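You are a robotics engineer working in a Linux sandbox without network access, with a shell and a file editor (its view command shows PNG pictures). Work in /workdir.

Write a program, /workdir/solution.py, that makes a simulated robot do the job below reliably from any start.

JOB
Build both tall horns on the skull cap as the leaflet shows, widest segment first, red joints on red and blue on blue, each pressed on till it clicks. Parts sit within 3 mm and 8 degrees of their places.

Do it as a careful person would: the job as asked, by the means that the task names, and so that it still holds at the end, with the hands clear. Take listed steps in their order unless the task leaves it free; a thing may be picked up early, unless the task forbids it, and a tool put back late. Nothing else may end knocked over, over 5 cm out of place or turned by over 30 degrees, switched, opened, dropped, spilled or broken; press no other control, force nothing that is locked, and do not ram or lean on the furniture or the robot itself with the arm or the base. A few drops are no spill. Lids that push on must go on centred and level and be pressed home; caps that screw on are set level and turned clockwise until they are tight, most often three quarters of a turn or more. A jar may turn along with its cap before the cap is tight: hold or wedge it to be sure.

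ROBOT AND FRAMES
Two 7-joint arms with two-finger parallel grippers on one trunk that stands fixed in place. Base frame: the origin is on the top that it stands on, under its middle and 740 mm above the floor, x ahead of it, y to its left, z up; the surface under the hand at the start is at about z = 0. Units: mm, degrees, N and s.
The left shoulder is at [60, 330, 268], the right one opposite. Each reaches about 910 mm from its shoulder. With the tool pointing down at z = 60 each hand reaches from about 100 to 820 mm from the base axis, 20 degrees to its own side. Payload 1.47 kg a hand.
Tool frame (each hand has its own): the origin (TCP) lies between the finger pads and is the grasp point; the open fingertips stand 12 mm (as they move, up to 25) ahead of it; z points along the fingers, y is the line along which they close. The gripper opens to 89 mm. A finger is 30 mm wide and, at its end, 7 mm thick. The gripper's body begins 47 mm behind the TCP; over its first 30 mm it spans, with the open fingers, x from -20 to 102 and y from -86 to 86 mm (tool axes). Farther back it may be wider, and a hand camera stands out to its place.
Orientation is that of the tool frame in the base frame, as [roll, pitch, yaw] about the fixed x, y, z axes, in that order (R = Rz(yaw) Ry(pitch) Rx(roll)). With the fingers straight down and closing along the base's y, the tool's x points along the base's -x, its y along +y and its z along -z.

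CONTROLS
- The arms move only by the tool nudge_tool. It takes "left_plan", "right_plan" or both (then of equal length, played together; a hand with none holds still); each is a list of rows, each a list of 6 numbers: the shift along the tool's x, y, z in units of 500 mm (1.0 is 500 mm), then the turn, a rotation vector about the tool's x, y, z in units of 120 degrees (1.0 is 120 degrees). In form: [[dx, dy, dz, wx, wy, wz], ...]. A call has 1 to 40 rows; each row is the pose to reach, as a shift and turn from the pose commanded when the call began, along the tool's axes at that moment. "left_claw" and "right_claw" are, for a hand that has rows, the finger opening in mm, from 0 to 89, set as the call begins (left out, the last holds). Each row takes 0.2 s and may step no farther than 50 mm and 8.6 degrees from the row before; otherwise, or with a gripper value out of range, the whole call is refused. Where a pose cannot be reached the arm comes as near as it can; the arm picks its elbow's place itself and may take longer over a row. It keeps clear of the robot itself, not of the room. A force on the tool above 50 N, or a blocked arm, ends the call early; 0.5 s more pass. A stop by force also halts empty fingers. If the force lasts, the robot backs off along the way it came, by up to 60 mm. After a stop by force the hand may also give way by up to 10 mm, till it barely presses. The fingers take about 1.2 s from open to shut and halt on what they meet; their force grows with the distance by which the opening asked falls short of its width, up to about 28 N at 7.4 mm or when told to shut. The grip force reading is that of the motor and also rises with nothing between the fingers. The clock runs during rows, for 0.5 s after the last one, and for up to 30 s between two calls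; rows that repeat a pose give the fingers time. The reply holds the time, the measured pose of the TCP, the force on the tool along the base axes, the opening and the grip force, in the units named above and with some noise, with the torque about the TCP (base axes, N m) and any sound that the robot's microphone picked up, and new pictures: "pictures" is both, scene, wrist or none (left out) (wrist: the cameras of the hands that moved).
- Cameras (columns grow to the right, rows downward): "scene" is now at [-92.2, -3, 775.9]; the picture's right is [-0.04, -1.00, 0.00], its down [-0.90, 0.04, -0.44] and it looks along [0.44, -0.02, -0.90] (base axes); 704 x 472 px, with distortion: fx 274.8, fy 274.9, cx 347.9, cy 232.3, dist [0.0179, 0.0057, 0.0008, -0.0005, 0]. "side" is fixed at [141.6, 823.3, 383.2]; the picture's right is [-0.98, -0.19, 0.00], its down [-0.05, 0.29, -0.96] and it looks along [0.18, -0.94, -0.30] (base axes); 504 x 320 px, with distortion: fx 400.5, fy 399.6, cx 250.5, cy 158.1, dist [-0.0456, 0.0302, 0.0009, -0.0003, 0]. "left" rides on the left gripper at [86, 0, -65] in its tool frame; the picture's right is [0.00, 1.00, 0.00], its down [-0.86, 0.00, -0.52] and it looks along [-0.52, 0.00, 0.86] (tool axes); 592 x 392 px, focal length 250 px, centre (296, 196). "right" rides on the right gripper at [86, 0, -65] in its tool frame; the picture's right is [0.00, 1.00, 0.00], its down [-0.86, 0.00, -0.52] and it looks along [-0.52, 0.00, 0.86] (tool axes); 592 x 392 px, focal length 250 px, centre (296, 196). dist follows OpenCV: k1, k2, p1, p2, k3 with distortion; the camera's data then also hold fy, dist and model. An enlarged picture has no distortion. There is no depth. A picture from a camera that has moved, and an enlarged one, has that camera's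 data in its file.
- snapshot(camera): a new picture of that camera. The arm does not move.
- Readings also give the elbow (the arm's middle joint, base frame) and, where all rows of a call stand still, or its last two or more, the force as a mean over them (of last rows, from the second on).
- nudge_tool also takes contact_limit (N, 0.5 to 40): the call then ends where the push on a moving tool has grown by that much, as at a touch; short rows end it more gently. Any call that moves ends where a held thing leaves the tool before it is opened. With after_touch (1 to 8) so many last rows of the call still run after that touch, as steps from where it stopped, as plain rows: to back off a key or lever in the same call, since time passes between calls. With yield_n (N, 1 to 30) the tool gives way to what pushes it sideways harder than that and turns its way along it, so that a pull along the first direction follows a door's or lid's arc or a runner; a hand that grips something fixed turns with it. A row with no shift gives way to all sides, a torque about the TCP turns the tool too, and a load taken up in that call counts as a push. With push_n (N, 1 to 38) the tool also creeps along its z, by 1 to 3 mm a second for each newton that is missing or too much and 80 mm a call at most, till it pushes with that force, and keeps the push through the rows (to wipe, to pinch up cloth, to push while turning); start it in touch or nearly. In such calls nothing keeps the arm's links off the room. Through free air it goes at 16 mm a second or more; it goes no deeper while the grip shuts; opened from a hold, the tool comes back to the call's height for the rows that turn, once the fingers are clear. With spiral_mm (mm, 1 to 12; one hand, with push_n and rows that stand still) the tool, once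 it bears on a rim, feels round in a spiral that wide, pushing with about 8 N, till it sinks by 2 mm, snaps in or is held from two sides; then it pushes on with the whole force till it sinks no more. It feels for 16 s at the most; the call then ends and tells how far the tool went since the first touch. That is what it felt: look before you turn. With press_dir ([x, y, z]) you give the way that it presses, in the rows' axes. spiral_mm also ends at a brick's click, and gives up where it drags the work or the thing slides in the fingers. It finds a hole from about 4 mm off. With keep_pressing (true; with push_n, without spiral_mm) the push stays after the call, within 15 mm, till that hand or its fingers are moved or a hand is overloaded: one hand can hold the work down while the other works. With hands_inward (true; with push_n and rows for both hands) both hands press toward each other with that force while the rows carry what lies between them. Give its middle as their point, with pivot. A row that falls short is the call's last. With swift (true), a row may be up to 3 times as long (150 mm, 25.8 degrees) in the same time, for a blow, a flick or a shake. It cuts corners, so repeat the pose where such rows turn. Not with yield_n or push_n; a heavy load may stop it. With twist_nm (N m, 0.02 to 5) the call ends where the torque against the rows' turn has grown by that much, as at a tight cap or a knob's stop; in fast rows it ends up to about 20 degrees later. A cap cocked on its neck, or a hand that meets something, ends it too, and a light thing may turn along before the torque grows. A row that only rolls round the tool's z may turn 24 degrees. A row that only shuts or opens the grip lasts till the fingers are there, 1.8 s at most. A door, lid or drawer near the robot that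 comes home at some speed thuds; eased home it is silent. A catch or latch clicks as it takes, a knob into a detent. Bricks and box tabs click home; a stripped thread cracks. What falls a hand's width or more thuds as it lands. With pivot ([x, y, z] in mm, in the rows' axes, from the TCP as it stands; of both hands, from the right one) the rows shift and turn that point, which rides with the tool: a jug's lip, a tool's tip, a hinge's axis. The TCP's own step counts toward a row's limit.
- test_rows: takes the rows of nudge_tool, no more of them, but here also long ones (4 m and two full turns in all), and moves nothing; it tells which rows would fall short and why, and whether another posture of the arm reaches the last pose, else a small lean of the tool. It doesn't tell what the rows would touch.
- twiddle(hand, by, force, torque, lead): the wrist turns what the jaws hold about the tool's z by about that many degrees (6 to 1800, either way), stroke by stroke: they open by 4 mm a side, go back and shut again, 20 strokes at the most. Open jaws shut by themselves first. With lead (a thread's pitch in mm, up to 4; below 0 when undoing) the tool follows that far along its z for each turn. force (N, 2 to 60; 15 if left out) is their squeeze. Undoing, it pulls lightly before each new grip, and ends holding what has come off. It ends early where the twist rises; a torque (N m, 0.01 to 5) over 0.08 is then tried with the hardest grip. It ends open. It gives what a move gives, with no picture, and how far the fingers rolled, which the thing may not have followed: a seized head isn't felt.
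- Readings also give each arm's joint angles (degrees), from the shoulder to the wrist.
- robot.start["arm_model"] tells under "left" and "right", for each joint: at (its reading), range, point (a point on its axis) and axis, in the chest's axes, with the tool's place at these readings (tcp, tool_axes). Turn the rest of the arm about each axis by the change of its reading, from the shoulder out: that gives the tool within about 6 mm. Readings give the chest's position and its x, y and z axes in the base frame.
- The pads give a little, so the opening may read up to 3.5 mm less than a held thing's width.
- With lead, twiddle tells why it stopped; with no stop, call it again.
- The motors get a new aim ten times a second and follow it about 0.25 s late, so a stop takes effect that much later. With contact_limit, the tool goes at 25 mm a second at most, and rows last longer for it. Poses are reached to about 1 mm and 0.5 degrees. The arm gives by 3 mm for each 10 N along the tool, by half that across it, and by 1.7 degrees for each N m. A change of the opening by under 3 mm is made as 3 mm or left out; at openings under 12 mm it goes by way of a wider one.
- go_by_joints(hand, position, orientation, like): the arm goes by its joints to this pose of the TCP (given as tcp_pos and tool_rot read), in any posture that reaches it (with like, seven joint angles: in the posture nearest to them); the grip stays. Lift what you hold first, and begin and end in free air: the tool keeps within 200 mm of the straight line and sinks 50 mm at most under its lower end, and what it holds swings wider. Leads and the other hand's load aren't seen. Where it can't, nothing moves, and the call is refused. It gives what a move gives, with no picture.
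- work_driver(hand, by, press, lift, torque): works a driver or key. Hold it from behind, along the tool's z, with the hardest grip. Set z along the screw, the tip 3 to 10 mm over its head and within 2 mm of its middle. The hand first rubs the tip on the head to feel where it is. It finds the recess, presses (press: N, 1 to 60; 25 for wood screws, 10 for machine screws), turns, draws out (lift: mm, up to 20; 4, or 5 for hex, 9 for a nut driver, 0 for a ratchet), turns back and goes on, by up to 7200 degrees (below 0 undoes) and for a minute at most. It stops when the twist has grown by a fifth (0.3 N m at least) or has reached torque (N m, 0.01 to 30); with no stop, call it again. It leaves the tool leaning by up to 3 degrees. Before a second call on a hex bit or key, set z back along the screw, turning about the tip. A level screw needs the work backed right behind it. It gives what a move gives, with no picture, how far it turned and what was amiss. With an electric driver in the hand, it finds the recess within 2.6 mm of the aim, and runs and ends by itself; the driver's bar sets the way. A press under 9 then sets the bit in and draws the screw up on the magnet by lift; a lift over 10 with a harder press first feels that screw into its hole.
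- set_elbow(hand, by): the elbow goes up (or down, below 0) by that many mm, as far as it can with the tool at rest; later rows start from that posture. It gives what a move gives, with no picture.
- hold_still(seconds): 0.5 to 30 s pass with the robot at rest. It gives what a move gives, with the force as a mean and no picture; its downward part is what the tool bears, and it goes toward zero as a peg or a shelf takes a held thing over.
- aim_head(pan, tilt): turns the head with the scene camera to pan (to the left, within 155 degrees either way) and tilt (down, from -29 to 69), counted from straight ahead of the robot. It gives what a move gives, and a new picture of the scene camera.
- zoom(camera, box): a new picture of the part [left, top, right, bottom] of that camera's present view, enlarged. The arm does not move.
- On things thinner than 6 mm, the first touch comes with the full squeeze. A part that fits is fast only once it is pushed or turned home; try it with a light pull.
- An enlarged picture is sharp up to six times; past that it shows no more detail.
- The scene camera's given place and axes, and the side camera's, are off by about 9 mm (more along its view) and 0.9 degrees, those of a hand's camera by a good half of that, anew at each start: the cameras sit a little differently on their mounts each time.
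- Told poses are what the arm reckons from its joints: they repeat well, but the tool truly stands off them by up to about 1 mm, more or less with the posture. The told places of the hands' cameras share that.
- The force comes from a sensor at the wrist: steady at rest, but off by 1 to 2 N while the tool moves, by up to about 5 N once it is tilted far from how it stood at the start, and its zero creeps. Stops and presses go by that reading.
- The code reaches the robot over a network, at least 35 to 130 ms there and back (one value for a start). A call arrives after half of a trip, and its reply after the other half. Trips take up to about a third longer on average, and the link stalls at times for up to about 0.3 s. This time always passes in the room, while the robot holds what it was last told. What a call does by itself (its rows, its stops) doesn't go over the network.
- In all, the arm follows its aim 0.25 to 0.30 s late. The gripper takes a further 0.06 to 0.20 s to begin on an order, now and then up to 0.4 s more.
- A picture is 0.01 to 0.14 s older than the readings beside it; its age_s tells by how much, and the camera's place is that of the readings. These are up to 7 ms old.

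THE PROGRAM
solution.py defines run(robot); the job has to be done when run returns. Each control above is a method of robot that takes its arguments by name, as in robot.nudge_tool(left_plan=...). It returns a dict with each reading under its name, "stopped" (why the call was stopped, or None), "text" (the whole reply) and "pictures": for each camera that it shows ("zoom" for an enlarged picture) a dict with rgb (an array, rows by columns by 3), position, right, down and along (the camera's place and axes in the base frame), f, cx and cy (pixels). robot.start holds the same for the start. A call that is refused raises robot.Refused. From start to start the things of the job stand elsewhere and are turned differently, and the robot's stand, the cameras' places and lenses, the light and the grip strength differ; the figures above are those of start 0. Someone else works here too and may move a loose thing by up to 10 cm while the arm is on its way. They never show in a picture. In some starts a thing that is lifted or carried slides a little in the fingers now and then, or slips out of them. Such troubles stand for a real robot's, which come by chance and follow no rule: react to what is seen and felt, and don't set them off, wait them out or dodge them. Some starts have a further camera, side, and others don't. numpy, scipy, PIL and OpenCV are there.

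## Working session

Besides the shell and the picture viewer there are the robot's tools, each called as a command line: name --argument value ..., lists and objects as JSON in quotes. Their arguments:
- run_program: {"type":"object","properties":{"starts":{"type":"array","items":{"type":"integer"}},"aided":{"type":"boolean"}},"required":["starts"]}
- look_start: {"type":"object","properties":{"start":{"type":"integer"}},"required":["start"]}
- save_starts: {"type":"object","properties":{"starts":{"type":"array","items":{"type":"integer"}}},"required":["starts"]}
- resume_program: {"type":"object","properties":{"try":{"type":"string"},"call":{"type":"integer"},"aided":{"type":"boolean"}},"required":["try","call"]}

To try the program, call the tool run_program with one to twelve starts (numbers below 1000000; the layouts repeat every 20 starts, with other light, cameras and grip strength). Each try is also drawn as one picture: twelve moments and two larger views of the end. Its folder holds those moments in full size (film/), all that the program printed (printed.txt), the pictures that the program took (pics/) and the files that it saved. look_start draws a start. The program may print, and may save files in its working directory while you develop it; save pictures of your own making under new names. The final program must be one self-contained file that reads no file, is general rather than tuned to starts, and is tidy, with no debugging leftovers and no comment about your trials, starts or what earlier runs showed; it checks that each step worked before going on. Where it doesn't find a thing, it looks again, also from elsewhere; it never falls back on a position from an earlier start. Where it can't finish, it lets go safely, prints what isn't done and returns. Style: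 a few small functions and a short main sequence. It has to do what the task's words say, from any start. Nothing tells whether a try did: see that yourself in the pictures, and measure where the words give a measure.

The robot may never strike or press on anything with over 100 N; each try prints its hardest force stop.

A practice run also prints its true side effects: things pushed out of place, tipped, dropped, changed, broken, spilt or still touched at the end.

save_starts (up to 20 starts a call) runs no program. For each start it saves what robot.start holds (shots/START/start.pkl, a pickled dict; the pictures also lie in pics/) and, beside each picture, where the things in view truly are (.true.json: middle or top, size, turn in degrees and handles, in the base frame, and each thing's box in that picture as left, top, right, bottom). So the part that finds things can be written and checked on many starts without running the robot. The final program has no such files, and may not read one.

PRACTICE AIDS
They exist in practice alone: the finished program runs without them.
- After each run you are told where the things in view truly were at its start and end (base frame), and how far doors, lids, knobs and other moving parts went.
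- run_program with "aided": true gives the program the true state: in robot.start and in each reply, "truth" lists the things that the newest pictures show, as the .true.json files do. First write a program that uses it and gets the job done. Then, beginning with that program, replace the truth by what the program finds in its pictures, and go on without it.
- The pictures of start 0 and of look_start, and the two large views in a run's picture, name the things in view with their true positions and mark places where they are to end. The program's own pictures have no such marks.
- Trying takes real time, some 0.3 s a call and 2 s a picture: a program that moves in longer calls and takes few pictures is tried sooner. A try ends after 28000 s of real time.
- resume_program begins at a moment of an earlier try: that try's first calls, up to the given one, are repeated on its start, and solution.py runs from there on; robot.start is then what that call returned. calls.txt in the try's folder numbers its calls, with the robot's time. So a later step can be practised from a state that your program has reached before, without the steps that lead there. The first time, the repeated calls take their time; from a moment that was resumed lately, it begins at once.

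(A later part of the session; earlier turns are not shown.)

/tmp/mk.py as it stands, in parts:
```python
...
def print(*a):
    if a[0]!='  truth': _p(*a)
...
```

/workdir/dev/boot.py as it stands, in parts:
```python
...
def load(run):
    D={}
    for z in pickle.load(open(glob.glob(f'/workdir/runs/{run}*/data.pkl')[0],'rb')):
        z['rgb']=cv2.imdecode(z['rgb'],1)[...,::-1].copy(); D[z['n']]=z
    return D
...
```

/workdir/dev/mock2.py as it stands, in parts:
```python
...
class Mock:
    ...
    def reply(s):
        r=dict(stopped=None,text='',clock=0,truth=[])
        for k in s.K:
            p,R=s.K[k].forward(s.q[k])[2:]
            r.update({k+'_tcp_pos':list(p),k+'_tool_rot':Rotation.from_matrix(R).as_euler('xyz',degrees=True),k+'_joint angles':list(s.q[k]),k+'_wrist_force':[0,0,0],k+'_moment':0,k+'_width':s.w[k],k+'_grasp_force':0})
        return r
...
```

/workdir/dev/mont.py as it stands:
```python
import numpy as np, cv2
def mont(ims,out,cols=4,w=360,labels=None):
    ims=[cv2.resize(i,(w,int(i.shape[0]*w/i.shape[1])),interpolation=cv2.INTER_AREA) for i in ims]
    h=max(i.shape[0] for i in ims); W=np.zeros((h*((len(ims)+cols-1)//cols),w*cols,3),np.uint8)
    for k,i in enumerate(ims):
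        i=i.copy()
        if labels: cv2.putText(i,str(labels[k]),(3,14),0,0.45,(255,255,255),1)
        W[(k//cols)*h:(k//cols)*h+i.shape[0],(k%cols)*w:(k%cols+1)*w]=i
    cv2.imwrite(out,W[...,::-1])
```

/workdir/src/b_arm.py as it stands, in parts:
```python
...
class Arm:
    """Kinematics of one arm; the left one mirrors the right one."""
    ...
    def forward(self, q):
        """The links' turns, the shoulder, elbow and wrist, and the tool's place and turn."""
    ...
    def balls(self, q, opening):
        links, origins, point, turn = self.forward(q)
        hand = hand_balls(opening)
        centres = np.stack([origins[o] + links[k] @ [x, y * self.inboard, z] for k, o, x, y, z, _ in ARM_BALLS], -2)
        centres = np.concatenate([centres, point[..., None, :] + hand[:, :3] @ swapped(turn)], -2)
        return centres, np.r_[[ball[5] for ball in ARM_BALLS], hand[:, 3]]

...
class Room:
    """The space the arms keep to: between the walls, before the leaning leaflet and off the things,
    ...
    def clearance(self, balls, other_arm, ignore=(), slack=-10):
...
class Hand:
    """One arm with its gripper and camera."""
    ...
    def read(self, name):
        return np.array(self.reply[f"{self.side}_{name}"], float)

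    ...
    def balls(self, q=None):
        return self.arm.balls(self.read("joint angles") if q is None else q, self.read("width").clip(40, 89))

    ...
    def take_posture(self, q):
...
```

```bash
cd /workdir && tail -9 runs/027_start0/calls.txt; cat > dev/t2.py <<'E'

def note(*a,truth=None): pass
def run(robot):
    room=Room(); R,L=Hand(robot,'right',room),Hand(robot,'left',room); L.other,R.other=R,L
    home=L.read('joint angles'); print(home)
    def go(q):
        ok=L.take_posture(np.array(q,float)); print(ok,np.round(q).tolist(),L.read('joint angles').round().tolist(),L.read('width')); return ok
    for q in ([2, -34, 14, 149, -86, 1, 53],[15, -35, 15, 134, -90, 16, -30],[11, -36, 1, 144, -80, 9, -8]):
        print('TRY')
        chain=[home+(q-home)*t for t in (.5,1)]
        done=[]
        for c in chain:
            if not go(c): break
            done.append(c)
        if len(done)==2:
            goal=np.array([30,-28,17,135,9,72,-75.])
            if not go(goal):
                go((goal+q)/2) and go(goal)
            go(q) or (go((goal+q)/2) and go(q))
        for c in done[:1]: go(c)
        go(home)
E
cat src/a_head.py src/b_arm.py src/c_vision.py dev/t2.py > solution.py
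```

```text
459 606.7 s nudge_tool
460 606.8 s zoom
461 608.0 s nudge_tool
462 612.4 s nudge_tool
463 612.4 s zoom
464 614.7 s nudge_tool
465 616.2 s nudge_tool
466 616.3 s zoom
467 622.8 s go_by_joints
```

resume_program --try "027_start0" --call 465 --aided true

```text
start 0: the program ran to its end; ended at 629 s after 12 calls; force stops 0; side effects: th red4 is still touched; picture: runs/028_start0/film.png
truly, at the start (base frame, mm): red-jointed horn segment middle [365.0, 230.0, 27.0], turned -81.0 degrees; red-jointed horn segment middle [274.0, 281.0, 27.0], turned -62.0 degrees; red-jointed horn segment middle [194.0, 164.0, 27.0], turned -71.0 degrees; red-jointed horn segment middle [363.0, 320.0, 26.0], turned -109.0 degrees; red-jointed horn segment middle [195.0, 254.0, 26.0], turned -104.0 degrees; red-jointed horn segment middle [361.0, 144.0, 26.0], turned -64.0 degrees; red-jointed horn tip middle [283.0, 183.0, 36.0], turned -125.0 degrees; blue-jointed horn segment middle [275.0, -300.0, 27.0], turned -67.0 degrees; blue-jointed horn segment middle [361.0, -161.0, 27.0], turned -69.0 degrees; blue-jointed horn segment middle [361.0, -339.0, 27.0], turned -92.0 degrees; blue-jointed horn segment middle [278.0, -210.0, 26.0], turned -104.0 degrees; blue-jointed horn segment middle [366.0, -255.0, 26.0], turned -105.0 degrees; blue-jointed horn segment middle [194.0, -274.0, 26.0], turned -107.0 degrees; blue-jointed horn tip middle [200.0, -181.0, 36.0], turned -94.0 degrees; tall horn leaflet middle [543.0, -53.0, 133.0], turned -96.0 degrees; skull cap middle [260.0, -10.0, 37.0], turned -90.0 degrees
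truly, at the end (base frame, mm): red-jointed horn segment middle [261.0, 36.0, 73.0], turned -89.0 degrees; red-jointed horn segment middle [262.0, 40.0, 100.0], turned -90.0 degrees; red-jointed horn segment middle [265.0, 47.0, 127.0], turned -90.0 degrees; red-jointed horn segment middle [269.0, 58.0, 153.0], turned -90.0 degrees; red-jointed horn segment middle [196.0, 255.0, 106.0], turned -104.0 degrees; red-jointed horn segment middle [362.0, 144.0, 26.0], turned -64.0 degrees; red-jointed horn tip middle [283.0, 183.0, 36.0], turned -125.0 degrees; blue-jointed horn segment middle [261.0, -56.0, 73.0], turned -91.0 degrees; blue-jointed horn segment middle [262.0, -59.0, 100.0], turned -91.0 degrees; blue-jointed horn segment middle [265.0, -67.0, 127.0], turned -91.0 degrees; blue-jointed horn segment middle [269.0, -78.0, 153.0], turned -91.0 degrees; blue-jointed horn segment middle [366.0, -255.0, 26.0], turned -105.0 degrees; blue-jointed horn segment middle [194.0, -274.0, 26.0], turned -107.0 degrees; blue-jointed horn tip middle [201.0, -181.0, 36.0], turned -94.0 degrees; white pellet cup middle [185.0, 510.0, 39.0], turned -90.0 degrees; bath lid middle [296.0, 500.0, 42.0], turned -90.0 degrees
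[   4.9  -23.1   18.1  158.8 -169.8  -43.9   62.7]
TRY
True [3.0, -29.0, 16.0, 154.0, -128.0, -21.0, 58.0] [3.0, -29.0, 16.0, 154.0, -127.0, -22.0, 56.0] 33.1
False [2.0, -34.0, 14.0, 149.0, -86.0, 1.0, 53.0] [3.0, -29.0, 16.0, 154.0, -127.0, -22.0, 56.0] 33.1
True [3.0, -29.0, 16.0, 154.0, -128.0, -21.0, 58.0] [3.0, -28.0, 16.0, 154.0, -127.0, -22.0, 56.0] 33.1
True [5.0, -23.0, 18.0, 159.0, -170.0, -44.0, 63.0] [4.0, -23.0, 18.0, 159.0, -170.0, -44.0, 62.0] 33.1
TRY
True [10.0, -29.0, 17.0, 146.0, -130.0, -14.0, 16.0] [9.0, -30.0, 16.0, 148.0, -125.0, -14.0, 10.0] 33.1
False [15.0, -35.0, 15.0, 134.0, -90.0, 16.0, -30.0] [9.0, -30.0, 16.0, 148.0, -125.0, -14.0, 10.0] 33.1
True [10.0, -29.0, 17.0, 146.0, -130.0, -14.0, 16.0] [9.0, -29.0, 16.0, 148.0, -125.0, -14.0, 10.0] 33.1
True [5.0, -23.0, 18.0, 159.0, -170.0, -44.0, 63.0] [4.0, -24.0, 19.0, 159.0, -170.0, -44.0, 62.0] 33.1
TRY
True [8.0, -30.0, 10.0, 151.0, -125.0, -17.0, 27.0] [9.0, -29.0, 9.0, 151.0, -128.0, -17.0, 31.0] 33.1
False [11.0, -36.0, 1.0, 144.0, -80.0, 9.0, -8.0] [9.0, -29.0, 9.0, 151.0, -128.0, -17.0, 31.0] 33.1
True [8.0, -30.0, 10.0, 151.0, -125.0, -17.0, 27.0] [8.0, -30.0, 10.0, 151.0, -125.0, -18.0, 28.0] 33.1
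True [5.0, -23.0, 18.0, 159.0, -170.0, -44.0, 63.0] [4.0, -23.0, 19.0, 159.0, -170.0, -44.0, 62.0] 33.1
```

```bash
cd /workdir && cat > dev/t2.py <<'E'

def note(*a,truth=None): pass
def run(robot):
    room=Room(); R,L=Hand(robot,'right',room),Hand(robot,'left',room); L.other,R.other=R,L
    def go(q): return L.take_posture(np.array(q,float))
    mid=np.array([3,-34,16,145,-127,-22,56.])
    print(go(mid),L.read('width'))
    for q5 in (-140,-120,-105,-90,-70,-50):
        out=[]
        for q6 in (-30,-15,0,15,30,50):
            q=mid.copy(); q[4:6]=q5,q6
            R_=L.arm.forward(q)[3]; tilt=np.degrees(np.arccos(-R_[2,2]))
            if L.room.clearance(L.balls(q),R.balls())<-20: out.append('skip'); continue
            ok=go(q); out.append(f"{q6}:{'ok' if ok else 'NO'}({tilt:.0f})")
            if ok and not go(mid): out.append('NOBACK'); print(q5,out); return
        print(q5,out)
E
cat src/a_head.py src/b_arm.py src/c_vision.py dev/t2.py > solution.py
```

```text
(no output)
```

resume_program --try "027_start0" --call 465 --aided true

```text
start 0: the program ran to its end; ended at 685 s after 59 calls; force stops 0; side effects: th red4 is still touched; picture: runs/029_start0/film.png
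truly, at the start (base frame, mm): red-jointed horn segment middle [365.0, 230.0, 27.0], turned -81.0 degrees; red-jointed horn segment middle [274.0, 281.0, 27.0], turned -62.0 degrees; red-jointed horn segment middle [194.0, 164.0, 27.0], turned -71.0 degrees; red-jointed horn segment middle [363.0, 320.0, 26.0], turned -109.0 degrees; red-jointed horn segment middle [195.0, 254.0, 26.0], turned -104.0 degrees; red-jointed horn segment middle [361.0, 144.0, 26.0], turned -64.0 degrees; red-jointed horn tip middle [283.0, 183.0, 36.0], turned -125.0 degrees; blue-jointed horn segment middle [275.0, -300.0, 27.0], turned -67.0 degrees; blue-jointed horn segment middle [361.0, -161.0, 27.0], turned -69.0 degrees; blue-jointed horn segment middle [361.0, -339.0, 27.0], turned -92.0 degrees; blue-jointed horn segment middle [278.0, -210.0, 26.0], turned -104.0 degrees; blue-jointed horn segment middle [366.0, -255.0, 26.0], turned -105.0 degrees; blue-jointed horn segment middle [194.0, -274.0, 26.0], turned -107.0 degrees; blue-jointed horn tip middle [200.0, -181.0, 36.0], turned -94.0 degrees; tall horn leaflet middle [543.0, -53.0, 133.0], turned -96.0 degrees; skull cap middle [260.0, -10.0, 37.0], turned -90.0 degrees
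truly, at the end (base frame, mm): red-jointed horn segment middle [261.0, 36.0, 73.0], turned -89.0 degrees; red-jointed horn segment middle [262.0, 40.0, 100.0], turned -90.0 degrees; red-jointed horn segment middle [265.0, 47.0, 127.0], turned -90.0 degrees; red-jointed horn segment middle [269.0, 58.0, 153.0], turned -90.0 degrees; red-jointed horn segment middle [393.0, 91.0, 292.0], turned -89.0 degrees; red-jointed horn segment middle [362.0, 144.0, 26.0], turned -64.0 degrees; red-jointed horn tip middle [283.0, 183.0, 36.0], turned -125.0 degrees; blue-jointed horn segment middle [261.0, -56.0, 73.0], turned -91.0 degrees; blue-jointed horn segment middle [262.0, -59.0, 100.0], turned -91.0 degrees; blue-jointed horn segment middle [265.0, -67.0, 127.0], turned -91.0 degrees; blue-jointed horn segment middle [269.0, -78.0, 153.0], turned -91.0 degrees; blue-jointed horn segment middle [366.0, -255.0, 26.0], turned -105.0 degrees; blue-jointed horn segment middle [194.0, -274.0, 26.0], turned -107.0 degrees; blue-jointed horn tip middle [201.0, -181.0, 36.0], turned -94.0 degrees; tall horn leaflet middle [543.0, -53.0, 133.0], turned -96.0 degrees; skull cap middle [261.0, -10.0, 37.0], turned -90.0 degrees
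True 33.1
-140 ['-30:ok(44)', '-15:ok(56)', '0:ok(68)', '15:ok(81)', '30:ok(95)', '50:ok(112)']
-120 ['-30:ok(52)', '-15:ok(59)', '0:ok(68)', '15:ok(78)', '30:ok(89)', '50:ok(102)']
-105 ['-30:ok(59)', '-15:ok(63)', '0:ok(68)', '15:ok(75)', '30:ok(83)', '50:ok(93)']
-90 ['-30:ok(67)', '-15:ok(67)', '0:NO(68)', '15:NO(71)', '30:NO(76)', '50:NO(83)']
-70 ['-30:ok(76)', '-15:NO(72)', '0:NO(68)', '15:NO(66)', '30:NO(66)', '50:NO(68)']
-50 ['-30:ok(85)', '-15:NO(76)', '0:NO(68)', '15:NO(61)', '30:NO(56)', '50:NO(53)']
```

resume_program --try "027_start0" --call 456 --aided true

```text
start 0: the program ran to its end; ended at 727 s after 73 calls; force stops 0; side effects: none; picture: runs/030_start0/film.png
truly, at the start (base frame, mm): red-jointed horn segment middle [365.0, 230.0, 27.0], turned -81.0 degrees; red-jointed horn segment middle [274.0, 281.0, 27.0], turned -62.0 degrees; red-jointed horn segment middle [194.0, 164.0, 27.0], turned -71.0 degrees; red-jointed horn segment middle [363.0, 320.0, 26.0], turned -109.0 degrees; red-jointed horn segment middle [195.0, 254.0, 26.0], turned -104.0 degrees; red-jointed horn segment middle [361.0, 144.0, 26.0], turned -64.0 degrees; red-jointed horn tip middle [283.0, 183.0, 36.0], turned -125.0 degrees; blue-jointed horn segment middle [275.0, -300.0, 27.0], turned -67.0 degrees; blue-jointed horn segment middle [361.0, -161.0, 27.0], turned -69.0 degrees; blue-jointed horn segment middle [361.0, -339.0, 27.0], turned -92.0 degrees; blue-jointed horn segment middle [278.0, -210.0, 26.0], turned -104.0 degrees; blue-jointed horn segment middle [366.0, -255.0, 26.0], turned -105.0 degrees; blue-jointed horn segment middle [194.0, -274.0, 26.0], turned -107.0 degrees; blue-jointed horn tip middle [200.0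, -181.0, 36.0], turned -94.0 degrees; tall horn leaflet middle [543.0, -53.0, 133.0], turned -96.0 degrees; skull cap middle [260.0, -10.0, 37.0], turned -90.0 degrees
truly, at the end (base frame, mm): red-jointed horn segment middle [261.0, 36.0, 73.0], turned -89.0 degrees; red-jointed horn segment middle [262.0, 40.0, 100.0], turned -90.0 degrees; red-jointed horn segment middle [265.0, 47.0, 127.0], turned -90.0 degrees; red-jointed horn segment middle [269.0, 58.0, 153.0], turned -90.0 degrees; red-jointed horn segment middle [196.0, 254.0, 26.0], turned -104.0 degrees; red-jointed horn segment middle [362.0, 144.0, 26.0], turned -64.0 degrees; red-jointed horn tip middle [283.0, 183.0, 36.0], turned -125.0 degrees; blue-jointed horn segment middle [261.0, -56.0, 73.0], turned -91.0 degrees; blue-jointed horn segment middle [262.0, -59.0, 100.0], turned -91.0 degrees; blue-jointed horn segment middle [265.0, -67.0, 127.0], turned -91.0 degrees; blue-jointed horn segment middle [269.0, -78.0, 153.0], turned -91.0 degrees; blue-jointed horn segment middle [366.0, -255.0, 26.0], turned -105.0 degrees; blue-jointed horn segment middle [194.0, -274.0, 26.0], turned -107.0 degrees; blue-jointed horn tip middle [201.0, -181.0, 36.0], turned -94.0 degrees; tall horn leaflet middle [543.0, -53.0, 133.0], turned -96.0 degrees; skull cap middle [261.0, -10.0, 37.0], turned -90.0 degrees
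True 88.4
-140 ['-30:ok(44)', '-15:ok(56)', '0:ok(68)', '15:ok(81)', '30:ok(95)', '50:ok(112)']
-120 ['-30:ok(52)', '-15:ok(59)', '0:ok(68)', '15:ok(78)', '30:ok(89)', '50:ok(102)']
-105 ['-30:ok(59)', '-15:ok(63)', '0:ok(68)', '15:ok(75)', '30:ok(83)', '50:ok(93)']
-90 ['-30:ok(67)', '-15:ok(67)', '0:ok(68)', '15:ok(71)', '30:ok(76)', '50:ok(83)']
-70 ['-30:ok(76)', '-15:ok(72)', '0:ok(68)', '15:ok(66)', '30:ok(66)', '50:ok(68)']
-50 ['-30:ok(85)', '-15:ok(76)', '0:ok(68)', '15:ok(61)', '30:ok(56)', '50:ok(53)']
```

```bash
cd /workdir && cat > /tmp/a7.py <<'E'
exec(open('dev/boot.py').read())
A=Arm('left'); mid=np.array([3,-34,16,145,-127,-22,56.])
NO={-90:0,-70:-15,-50:-15}
print(A.forward(mid)[2])
for q5 in (-140,-120,-105,-90,-70,-50):
    out=[]
    for q6 in (-30,-15,0,15,30,50):
        q=mid.copy(); q[4:6]=q5,q6; _,_,p,R=A.forward(q)
        out.append(f"{'NO' if q6>=NO.get(q5,99) else 'ok'}{p.round().astype(int).tolist()}")
    print(q5,*out)
for q in ([5,-23,18,159,-170,-44,63],[2,-34,14,149,-86,1,53],[15,-35,15,134,-90,16,-30],[11,-36,1,144,-80,9,-8],[15,-37,15,149,-118,2,32],[4.0,-60.7,33.0,179,-0.9,73.1,-9.3]):
    print(q,A.forward(np.array(q,float))[2])
for a,b in (([16,-37,14,150,-117,3,31],[30,-28,17,135,9,72,-75]),):
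    print(A.forward(np.array(a)+(np.array(b)-a)*np.linspace(0,1,8)[:,None])[2])
E
python /tmp/a7.py
```

```text
[386.23  91.87 298.97]
-140 ok[351, 116, 266] ok[412, 130, 292] ok[464, 150, 331] ok[502, 175, 380] ok[525, 205, 436] ok[528, 247, 515]
-120 ok[356, 64, 306] ok[415, 92, 321] ok[465, 129, 347] ok[502, 173, 382] ok[523, 221, 424] ok[525, 286, 486]
-105 ok[365, 35, 345] ok[422, 71, 349] ok[469, 117, 362] ok[503, 171, 384] ok[521, 230, 412] ok[518, 308, 457]
-90 ok[379, 17, 389] ok[432, 57, 381] NO[475, 110, 380] NO[503, 170, 386] NO[516, 235, 399] NO[508, 321, 424]
-70 ok[403, 12, 450] NO[450, 54, 425] NO[484, 108, 404] NO[505, 170, 389] NO[509, 237, 380] NO[490, 325, 379]
-50 ok[430, 30, 507] NO[469, 66, 467] NO[495, 115, 427] NO[506, 171, 392] NO[501, 232, 363] NO[470, 312, 337]
[5, -23, 18, 159, -170, -44, 63] [192.95 254.7  114.91]
[2, -34, 14, 149, -86, 1, 53] [478.65 142.5  348.67]
[15, -35, 15, 134, -90, 16, -30] [471.12  70.54 509.43]
[11, -36, 1, 144, -80, 9, -8] [507.51 198.05 430.38]
[15, -37, 15, 149, -118, 2, 32] [413.06  69.66 337.05]
[4.0, -60.7, 33.0, 179, -0.9, 73.1, -9.3] [203.79 363.99 118.32]
[[413.38  73.54 331.77]
 [439.77  73.4  368.63]
 [456.97  88.05 385.35]
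 [460.1  106.78 379.27]
 [444.8  119.05 354.15]
 [408.37 117.22 319.32]
 [350.95  98.39 287.46]
 [276.17  65.06 271.54]]
```

```bash
cd /workdir && cat > /tmp/a7.py <<'E'
exec(open('dev/boot.py').read())
A=Arm('left'); mid=np.array([3,-34,16,145,-127,-22,56.])
NO={-90:0,-70:-15,-50:-15}
R0=A.forward(mid)[3]; p0=A.forward(mid)[2]
for what in range(4):
  print(['gravity in tool','turn from mid','rpy','elbow...'][what])
  for q5 in (-140,-120,-105,-90,-70,-50):
    out=[]
    for q6 in (-30,-15,0,15,30,50):
        q=mid.copy(); q[4:6]=q5,q6; _,_,p,R=A.forward(q)
        v=[-R[2]*100,np.r_[Rotation.from_matrix(R0.T@R).as_rotvec(degrees=True),np.degrees(Rotation.from_matrix(R0.T@R).magnitude())],Rotation.from_matrix(R).as_euler('xyz',degrees=True),R[:,0]*100][what]
        out.append(f"{'NO' if q6>=NO.get(q5,99) else 'ok'}{v.round().astype(int).tolist()}".ljust(24))
    print(q5,*out)
E
python /tmp/a7.py; grep -n "" runs/029_start0/calls.txt | sed -n '466,475p'
```

```text
gravity in tool
-140 ok[-11, 68, 72]          ok[-1, 82, 57]           ok[6, 93, 37]            ok[10, 98, 15]           ok[10, 99, -8]           ok[6, 93, -37]          
-120 ok[-41, 67, 62]          ok[-33, 79, 51]          ok[-26, 89, 37]          ok[-22, 95, 21]          ok[-20, 98, 3]           ok[-22, 95, -21]        
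-105 ok[-62, 60, 51]          ok[-55, 70, 46]          ok[-48, 79, 37]          ok[-44, 86, 26]          ok[-41, 90, 13]          ok[-40, 91, -6]         
-90 ok[-79, 47, 40]          ok[-73, 56, 40]          NO[-67, 64, 37]          NO[-62, 72, 32]          NO[-58, 78, 24]          NO[-55, 83, 12]         
-70 ok[-94, 24, 24]          NO[-90, 30, 31]          NO[-85, 37, 37]          NO[-79, 46, 40]          NO[-74, 54, 41]          NO[-66, 66, 37]         
-50 ok[-100, -4, 9]          NO[-97, -1, 24]          NO[-93, 6, 37]           NO[-86, 15, 48]          NO[-79, 26, 56]          NO[-67, 43, 60]         
turn from mid
-140 ok[-10, 0, 12, 15]       ok[3, -7, 12, 15]        ok[17, -14, 13, 26]      ok[30, -21, 13, 39]      ok[43, -28, 13, 53]      ok[61, -37, 13, 73]     
-120 ok[-5, 7, -6, 11]        ok[7, -2, -7, 10]        ok[19, -11, -7, 23]      ok[31, -20, -7, 38]      ok[43, -29, -7, 52]      ok[59, -42, -7, 72]     
-105 ok[-1, 12, -20, 23]      ok[10, 2, -21, 23]       ok[20, -9, -22, 31]      ok[31, -19, -22, 43]     ok[42, -30, -23, 56]     ok[56, -44, -23, 75]    
-90 ok[3, 18, -33, 38]       ok[12, 6, -35, 38]       NO[22, -6, -37, 43]      NO[31, -18, -38, 52]     NO[40, -30, -38, 63]     NO[52, -47, -38, 80]    
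-70 ok[8, 25, -51, 58]       NO[15, 11, -54, 57]      NO[23, -2, -56, 61]      NO[30, -16, -58, 67]     NO[37, -30, -59, 76]     NO[46, -49, -59, 89]    
-50 ok[13, 32, -69, 77]      NO[19, 17, -73, 77]      NO[24, 2, -76, 80]       NO[29, -13, -78, 84]     NO[33, -29, -79, 91]     NO[39, -50, -79, 101]   
rpy
-140 ok[-137, -6, -118]       ok[-124, -1, -112]       ok[-112, 3, -104]        ok[-99, 6, -96]          ok[-85, 6, -88]          ok[-68, 3, -77]         
-120 ok[-133, -24, -111]      ok[-123, -19, -104]      ok[-113, -15, -97]       ok[-102, -13, -88]       ok[-91, -12, -80]        ok[-77, -13, -68]       
-105 ok[-131, -38, -107]      ok[-123, -33, -99]       ok[-115, -29, -90]       ok[-107, -26, -81]       ok[-98, -24, -72]        ok[-86, -24, -60]       
-90 ok[-130, -52, -102]      ok[-126, -47, -91]       NO[-120, -42, -81]       NO[-114, -38, -72]       NO[-107, -36, -62]       NO[-98, -33, -49]       
-70 ok[-135, -70, -90]       NO[-137, -64, -75]       NO[-135, -58, -62]       NO[-131, -53, -52]       NO[-127, -47, -42]       NO[-119, -41, -28]      
-50 ok[153, -84, -11]        NO[178, -76, -24]        NO[-171, -68, -22]       NO[-163, -60, -18]       NO[-155, -52, -13]       NO[-144, -42, -4]       
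elbow...
-140 ok[-47, -88, 11]         ok[-37, -93, 1]          ok[-24, -97, -6]         ok[-10, -99, -10]        ok[4, -99, -10]          ok[23, -97, -6]         
-120 ok[-33, -85, 41]         ok[-23, -92, 33]         ok[-11, -96, 26]         ok[3, -97, 22]           ok[17, -96, 20]          ok[36, -91, 22]         
-105 ok[-23, -75, 62]         ok[-12, -83, 55]         ok[0, -87, 48]           ok[14, -89, 44]          ok[28, -87, 41]          ok[46, -79, 40]         
-90 ok[-12, -60, 79]         ok[-2, -68, 73]          NO[11, -73, 67]          NO[25, -74, 62]          NO[38, -72, 58]          NO[55, -63, 55]         
-70 ok[0, -33, 94]           NO[11, -42, 90]          NO[24, -46, 85]          NO[38, -48, 79]          NO[51, -45, 74]          NO[66, -36, 66]         
-50 ok[9, -2, 100]           NO[22, -10, 97]          NO[35, -14, 93]          NO[48, -16, 86]          NO[60, -13, 79]          NO[74, -5, 67]          
466:466 617.9 s go_by_joints
467:467 618.9 s go_by_joints
468:468 620.0 s go_by_joints
469:469 621.0 s go_by_joints
470:470 622.0 s go_by_joints
471:471 623.2 s go_by_joints
472:472 624.4 s go_by_joints
473:473 625.9 s go_by_joints
474:474 627.5 s go_by_joints
475:475 629.3 s go_by_joints
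```

```bash
cd /workdir && cat > dev/t2.py <<'E'

import pickle
def note(*a,truth=None): pass
def run(robot):
    room=Room(); R,L=Hand(robot,'right',room),Hand(robot,'left',room); L.other,R.other=R,L
    room.things={'a':(260,-10,120,180),'b':(300,250,160,70),'c':(300,-250,160,70)}
    def go(q): return L.take_posture(np.array(q,float))
    go([3,-34,16,145,-127,-22,56.])
    rng=np.random.default_rng(1); out=[]; drift=np.zeros(7)
    lo=np.array([-30,-60,-30,90,-150,-50,-160]); hi=np.array([50,-10,50,160,60,90,160])
    for n in range(3000):
        if len(out)>=330: break
        here=L.read('joint angles'); drift=0.6*drift+rng.normal(0,1,7)*[8,6,8,8,20,18,30]
        q=(here+drift).clip(lo,hi)
        Q=here+(q-here)*np.linspace(.2,1,5)[:,None]
        if room.clearance(L.balls(Q),R.balls()).min()<20: drift*=0; continue
        ok=go(q); out.append((ok,here,q))
        if not ok: drift*=0
    print(len(out),sum(o[0] for o in out),L.read('width'))
    pickle.dump(out,open('walk.pkl','wb'))
E
cat src/a_head.py src/b_arm.py src/c_vision.py dev/t2.py > solution.py
```

```text
(no output)
```

resume_program --try "027_start0" --call 465 --aided true

```text
start 0: the program ran to its end; ended at 1092 s after 331 calls; force stops 3, the hardest at 80 N; side effects: th red4 is still touched; picture: runs/031_start0/film.png
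truly, at the start (base frame, mm): red-jointed horn segment middle [365.0, 230.0, 27.0], turned -81.0 degrees; red-jointed horn segment middle [274.0, 281.0, 27.0], turned -62.0 degrees; red-jointed horn segment middle [194.0, 164.0, 27.0], turned -71.0 degrees; red-jointed horn segment middle [363.0, 320.0, 26.0], turned -109.0 degrees; red-jointed horn segment middle [195.0, 254.0, 26.0], turned -104.0 degrees; red-jointed horn segment middle [361.0, 144.0, 26.0], turned -64.0 degrees; red-jointed horn tip middle [283.0, 183.0, 36.0], turned -125.0 degrees; blue-jointed horn segment middle [275.0, -300.0, 27.0], turned -67.0 degrees; blue-jointed horn segment middle [361.0, -161.0, 27.0], turned -69.0 degrees; blue-jointed horn segment middle [361.0, -339.0, 27.0], turned -92.0 degrees; blue-jointed horn segment middle [278.0, -210.0, 26.0], turned -104.0 degrees; blue-jointed horn segment middle [366.0, -255.0, 26.0], turned -105.0 degrees; blue-jointed horn segment middle [194.0, -274.0, 26.0], turned -107.0 degrees; blue-jointed horn tip middle [200.0, -181.0, 36.0], turned -94.0 degrees; tall horn leaflet middle [543.0, -53.0, 133.0], turned -96.0 degrees; skull cap middle [260.0, -10.0, 37.0], turned -90.0 degrees
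truly, at the end (base frame, mm): red-jointed horn segment middle [261.0, 36.0, 73.0], turned -89.0 degrees; red-jointed horn segment middle [262.0, 40.0, 100.0], turned -90.0 degrees; red-jointed horn segment middle [265.0, 47.0, 127.0], turned -90.0 degrees; red-jointed horn segment middle [269.0, 58.0, 153.0], turned -90.0 degrees; red-jointed horn segment middle [337.0, -161.0, 797.0], turned 1.0 degrees; red-jointed horn segment middle [362.0, 144.0, 26.0], turned -64.0 degrees; red-jointed horn tip middle [283.0, 183.0, 36.0], turned -125.0 degrees; blue-jointed horn segment middle [261.0, -56.0, 73.0], turned -91.0 degrees; blue-jointed horn segment middle [262.0, -59.0, 100.0], turned -91.0 degrees; blue-jointed horn segment middle [265.0, -67.0, 127.0], turned -91.0 degrees; blue-jointed horn segment middle [269.0, -78.0, 153.0], turned -91.0 degrees; blue-jointed horn segment middle [366.0, -255.0, 26.0], turned -105.0 degrees; blue-jointed horn segment middle [194.0, -274.0, 26.0], turned -107.0 degrees; blue-jointed horn tip middle [201.0, -181.0, 36.0], turned -94.0 degrees
330 320 33.1
```

```bash
cd /workdir && cat > /tmp/a8.py <<'E'
exec(open('dev/boot.py').read())
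W=pickle.load(open('runs/031_start0/walk.pkl','rb')); A=Arm('left')
for i,(ok,a,b) in enumerate(W):
    if ok: continue
    nxt=W[i+1][1] if i+1<len(W) else a
    _,o,p,R=A.forward(b); moved=np.abs(nxt-a).max()>1
    print(i,'MOVED' if moved else 'refused',a.round().astype(int).tolist(),'->',b.round().astype(int).tolist(),p.round(),'z',R[:,2].round(1),'x',R[:,0].round(1), ('at',A.forward(nxt)[2].round(),nxt.round()) if moved else '')
P=np.array([A.forward(b)[2] for ok,a,b in W if ok]); print(P.min(0),P.max(0))
E
python /tmp/a8.py; ls runs/031_start0/film
```

```text
27 refused [-15, -54, 17, 96, -108, -2, -68] -> [-19, -44, 20, 90, -87, 4, -6] [301. 116. 944.] z [ 0.7 -0.   0.7] x [ 0.2 -1.  -0.2] 
39 refused [-14, -10, 38, 143, -150, 80, 15] -> [-11, -11, 39, 144, -150, 90, 88] [558. 181. 485.] z [0.7 0.1 0.7] x [-0.1 -1.   0.2] 
70 refused [-21, -45, 12, 132, -74, -48, -73] -> [-19, -42, 11, 146, -38, -50, -88] [428. 200. 649.] z [ 0.9 -0.4  0.4] x [-0.  -0.7 -0.7] 
128 MOVED [36, -10, 4, 90, 45, -50, -39] -> [25, -10, 1, 90, 60, -15, -10] [587. 205. 807.] z [ 0.9 -0.2  0.3] x [-0.   0.8  0.6] ('at', array([556., 203., 837.]), array([ 35.,  -9.,  -3.,  90.,  53., -30., -16.]))
129 MOVED [35, -9, -3, 90, 53, -30, -16] -> [25, -11, -1, 106, 60, -9, -22] [628. 177. 649.] z [ 1.  -0.3 -0. ] x [0.2 0.6 0.8] ('at', array([567., 197., 802.]), array([ 34., -10.,  -3.,  95.,  52., -30., -16.]))
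139 refused [15, -13, 6, 96, -57, -7, 154] -> [7, -11, 7, 90, -101, 1, 125] [586. 108. 738.] z [ 1.  -0.2  0.2] x [-0.1  0.4  0.9] 
224 refused [-8, -22, 44, 106, -73, -26, -161] -> [-12, -32, 50, 107, -102, -6, -159] [ 345. -164.  588.] z [ 0.8 -0.7  0. ] x [0.6 0.7 0.3] 
250 MOVED [-18, -25, 31, 106, 43, -50, -13] -> [-22, -23, 35, 100, 47, -16, -41] [527. 228. 830.] z [ 0.9 -0.   0.4] x [-0.4 -0.   0.9] ('at', array([452., 280., 868.]), array([-28., -30.,  35., 104.,  51., -30., -30.]))
323 refused [-3, -9, 37, 90, -83, -18, 160] -> [-8, -10, 44, 90, -123, 22, 160] [525. -50. 728.] z [ 0.9 -0.3  0.4] x [-0.1  0.6  0.8] 
329 refused [18, -13, 24, 97, -25, -9, 120] -> [19, -14, 31, 96, -25, -11, 160] [ 330. -154.  795.] z [ 0.6 -0.8  0.2] x [ 0.7  0.3 -0.6] 
[ -39.26 -221.63  132.18] [ 603.75  402.5  1004.99]
00_615s.png
01_648s.png
02_683s.png
03_720s.png
04_758s.png
05_799s.png
06_842s.png
07_887s.png
08_935s.png
09_985s.png
10_1038s.png
11_1092s.png
```

View /workdir/runs/031_start0/film.png

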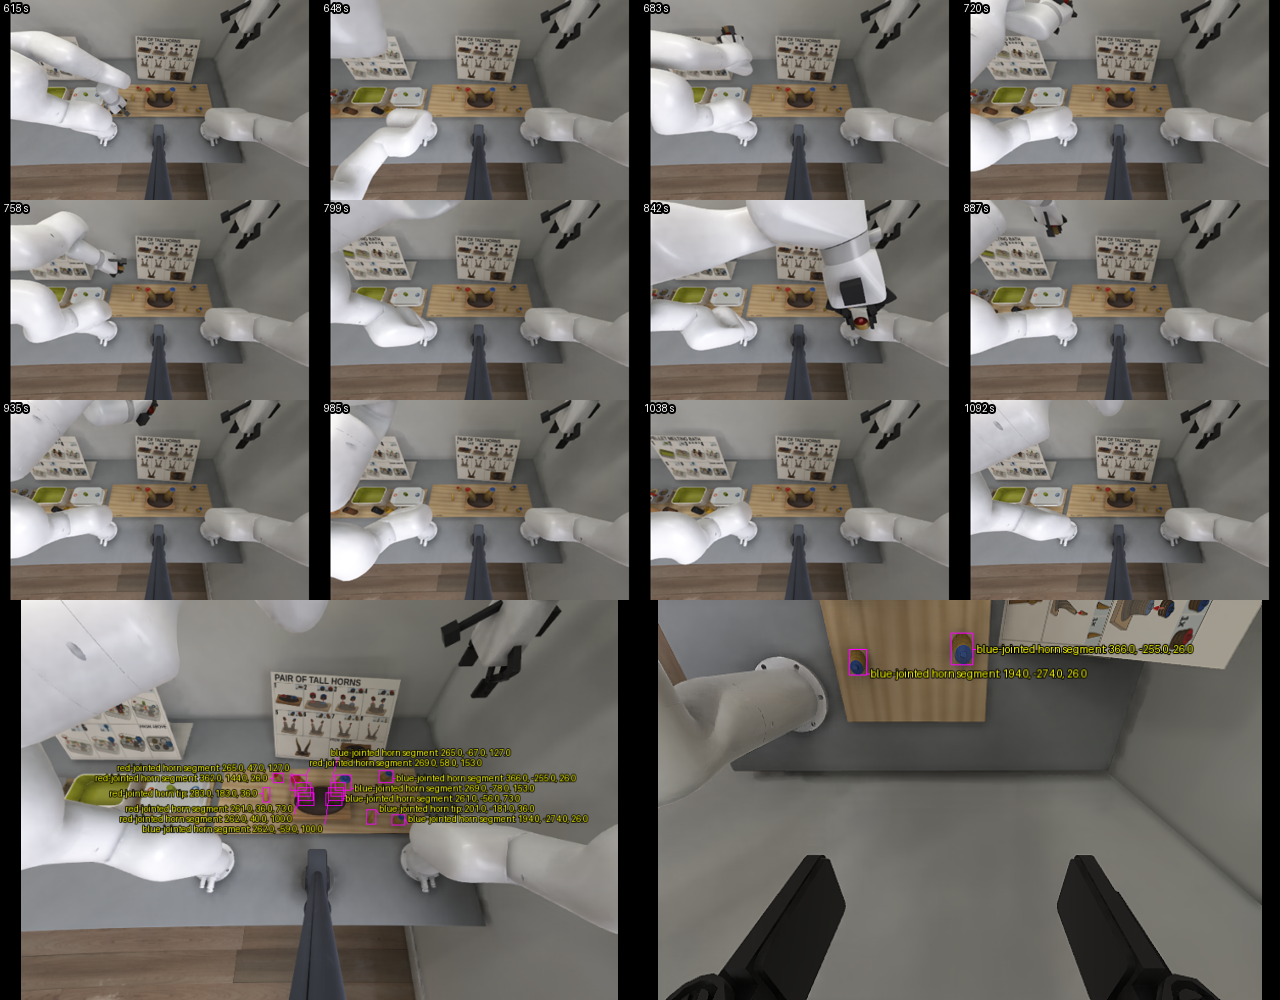

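```bash
cd /workdir && sed -n '588,595p' runs/031_start0/calls.txt; cat > dev/t2.py <<'E'

import pickle
def note(*a,truth=None): pass
def run(robot):
    room=Room(); R,L=Hand(robot,'right',room),Hand(robot,'left',room); L.other,R.other=R,L
    print(L.read('joint angles'))
    print(L.take_posture(np.array([25,-10,1,90,60,-15,-10.]))); print(L.reply['text'])
    robot.snapshot(camera='left')
    robot.aim_head(pan=20,tilt=0)
    robot.aim_head(pan=-30,tilt=0)
E
cat src/a_head.py src/b_arm.py src/c_vision.py dev/t2.py > solution.py
```

```text
588 796.1 s go_by_joints
589 797.5 s go_by_joints
590 799.2 s go_by_joints
591 800.3 s go_by_joints
592 801.8 s go_by_joints
593 802.8 s go_by_joints
594 804.4 s go_by_joints
595 805.3 s go_by_joints
```

resume_program --try "031_start0" --call 591 --aided true

```text
start 0: the program ran to its end; ended at 811 s after 4 calls; force stops 1, the hardest at 67 N; side effects: th red4 is still touched; picture: runs/032_start0/film.png
truly, at the start (base frame, mm): red-jointed horn segment middle [365.0, 230.0, 27.0], turned -81.0 degrees; red-jointed horn segment middle [274.0, 281.0, 27.0], turned -62.0 degrees; red-jointed horn segment middle [194.0, 164.0, 27.0], turned -71.0 degrees; red-jointed horn segment middle [363.0, 320.0, 26.0], turned -109.0 degrees; red-jointed horn segment middle [195.0, 254.0, 26.0], turned -104.0 degrees; red-jointed horn segment middle [361.0, 144.0, 26.0], turned -64.0 degrees; red-jointed horn tip middle [283.0, 183.0, 36.0], turned -125.0 degrees; blue-jointed horn segment middle [275.0, -300.0, 27.0], turned -67.0 degrees; blue-jointed horn segment middle [361.0, -161.0, 27.0], turned -69.0 degrees; blue-jointed horn segment middle [361.0, -339.0, 27.0], turned -92.0 degrees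; blue-jointed horn segment middle [278.0, -210.0, 26.0], turned -104.0 degrees; blue-jointed horn segment middle [366.0, -255.0, 26.0], turned -105.0 degrees; blue-jointed horn segment middle [194.0, -274.0, 26.0], turned -107.0 degrees; blue-jointed horn tip middle [200.0, -181.0, 36.0], turned -94.0 degrees; tall horn leaflet middle [543.0, -53.0, 133.0], turned -96.0 degrees; skull cap middle [260.0, -10.0, 37.0], turned -90.0 degrees
truly, at the end (base frame, mm): red-jointed horn segment middle [261.0, 36.0, 73.0], turned -89.0 degrees; red-jointed horn segment middle [262.0, 40.0, 100.0], turned -90.0 degrees; red-jointed horn segment middle [265.0, 47.0, 127.0], turned -90.0 degrees; red-jointed horn segment middle [269.0, 58.0, 153.0], turned -90.0 degrees; red-jointed horn segment middle [565.0, 199.0, 837.0], turned 92.0 degrees; red-jointed horn segment middle [362.0, 144.0, 26.0], turned -64.0 degrees; red-jointed horn tip middle [283.0, 183.0, 36.0], turned -125.0 degrees; blue-jointed horn segment middle [366.0, -255.0, 26.0], turned -105.0 degrees; blue-jointed horn segment middle [194.0, -274.0, 26.0], turned -107.0 degrees
[ 35.6  -9.9   4.2  90.   44.7 -49.8 -38.9]
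False
clock: 807.3
left_tcp_pos: [555.6, 202.6, 836.0]
left_tool_rot: [55.5, -39.3, 108.2]
left_wrist_force: [-0.6, -0.3, 0.5]
left_moment: [-0.13, -0.02, 0.16]
left_width: 33.1
left_grasp_force: 27.8
left_joint angles: [35.1, -8.8, -3.0, 90.0, 52.1, -30.7, -15.6]
left_elbow: [66.8, 328.0, 566.0]
right_tcp_pos: [359.0, -329.8, 437.1]
right_tool_rot: [179.9, 0.1, 89.8]
right_wrist_force: [0.2, 0.3, -0.6]
right_moment: [-0.05, 0.04, -0.01]
right_width: 88.7
right_grasp_force: 0.1
right_joint angles: [0.3, -30.0, -0.2, 110.0, -0.2, 99.9, -89.7]
right_elbow: [-41.1, -331.0, 548.2]
chest position: [-0.1, 0.0, 267.9]
chest axes: [[1.0, 0.0, 0.0], [0.0, 1.0, 0.0], [0.0, 0.0, 1.0]]
head pan, tilt: [0.0, 64.0]
stops so far: 1, the hardest at 67 N
stopped (left hand): the force on the tool passed its limit at 67 N (the readings are from after the stop); the commanded pose is now the measured one
```

```bash
cd /workdir && ls runs/032_start0/pics && python - <<'E'
import cv2,glob
exec(open('/workdir/dev/mont.py').read())
fs=sorted(glob.glob('/workdir/runs/032_start0/pics/*.png'))
fs=[f for f in fs if '000_' not in f][-3:]
mont([cv2.imread(f)[...,::-1] for f in fs],'/tmp/m.png',cols=3,w=520,labels=[f[-13:] for f in fs])
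E
```

```text
648_left.json
648_left.png
649_scene.json
649_scene.png
650_scene.json
650_scene.png
```

View /tmp/m.png

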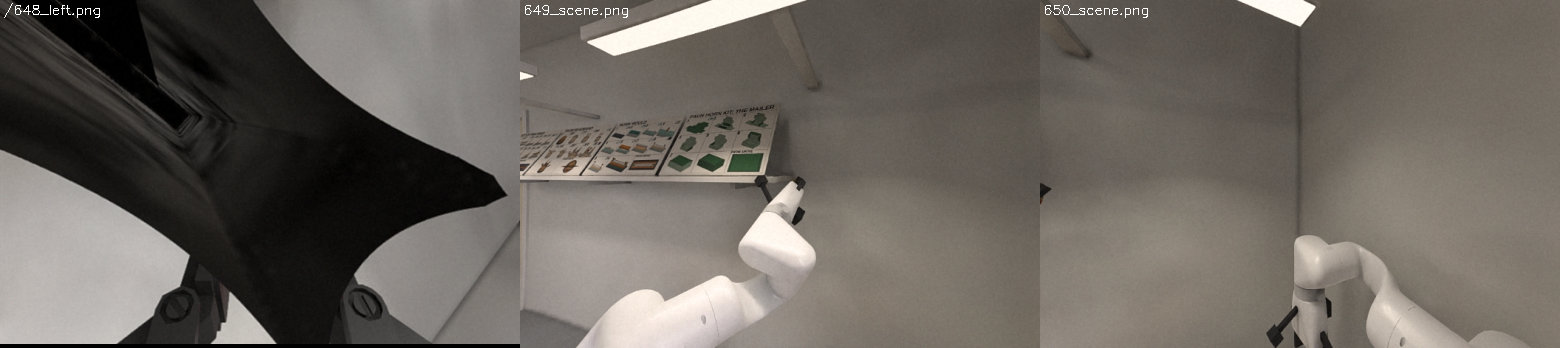

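```bash
cd /workdir && cat > /tmp/a9.py <<'E'
exec(open('dev/boot.py').read())
W=pickle.load(open('runs/031_start0/walk.pkl','rb'))
im=np.full((620,900,3),255,np.uint8); P=lambda q:(int((q[4]+160)*4),int((100-q[5])*4))
cv2.line(im,P([0]*4+[-160,0]),P([0]*4+[70,0]),(0,0,0)); cv2.line(im,P([0]*4+[-90,-60]),P([0]*4+[-90,100]),(0,0,0)); cv2.line(im,P([0]*4+[0,-60]),P([0]*4+[0,100]),(0,0,0))
for ok,a,b in W: 
    if ok: cv2.line(im,P(a),P(b),(0,160,0),1); cv2.circle(im,P(b),3,(0,160,0),-1)
for ok,a,b in W: 
    if not ok: cv2.line(im,P(a),P(b),(0,0,255),2); cv2.circle(im,P(b),5,(0,0,255),-1)
cv2.imwrite('/tmp/m.png',im)
A=Arm('left')
def jac(q):
    _,_,p,R=A.forward(q); J=[]
    for i in range(7):
        d=np.zeros(7); d[i]=.01; _,_,p2,R2=A.forward(q+d); J.append(np.r_[(p2-p)/1000,Rotation.from_matrix(R2@R.T).as_rotvec()*.3]/np.radians(.01))
    return np.linalg.svd(np.array(J))[1][-1]
s=np.array([jac(b) for ok,a,b in W]); ok=np.array([w[0] for w in W])
print('refused',s[~ok].round(3)); print('ok',np.sort(s[ok])[:30].round(3))
E
python /tmp/a9.py
```

```text
refused [0.04 0.1  0.07 0.01 0.01 0.03 0.02 0.03 0.06 0.03]
ok [0.   0.01 0.01 0.01 0.02 0.02 0.02 0.02 0.02 0.02 0.02 0.03 0.03 0.03 0.03 0.03 0.03 0.03 0.03 0.03 0.03 0.03 0.03 0.03 0.03 0.04 0.04 0.04 0.04 0.04]
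```

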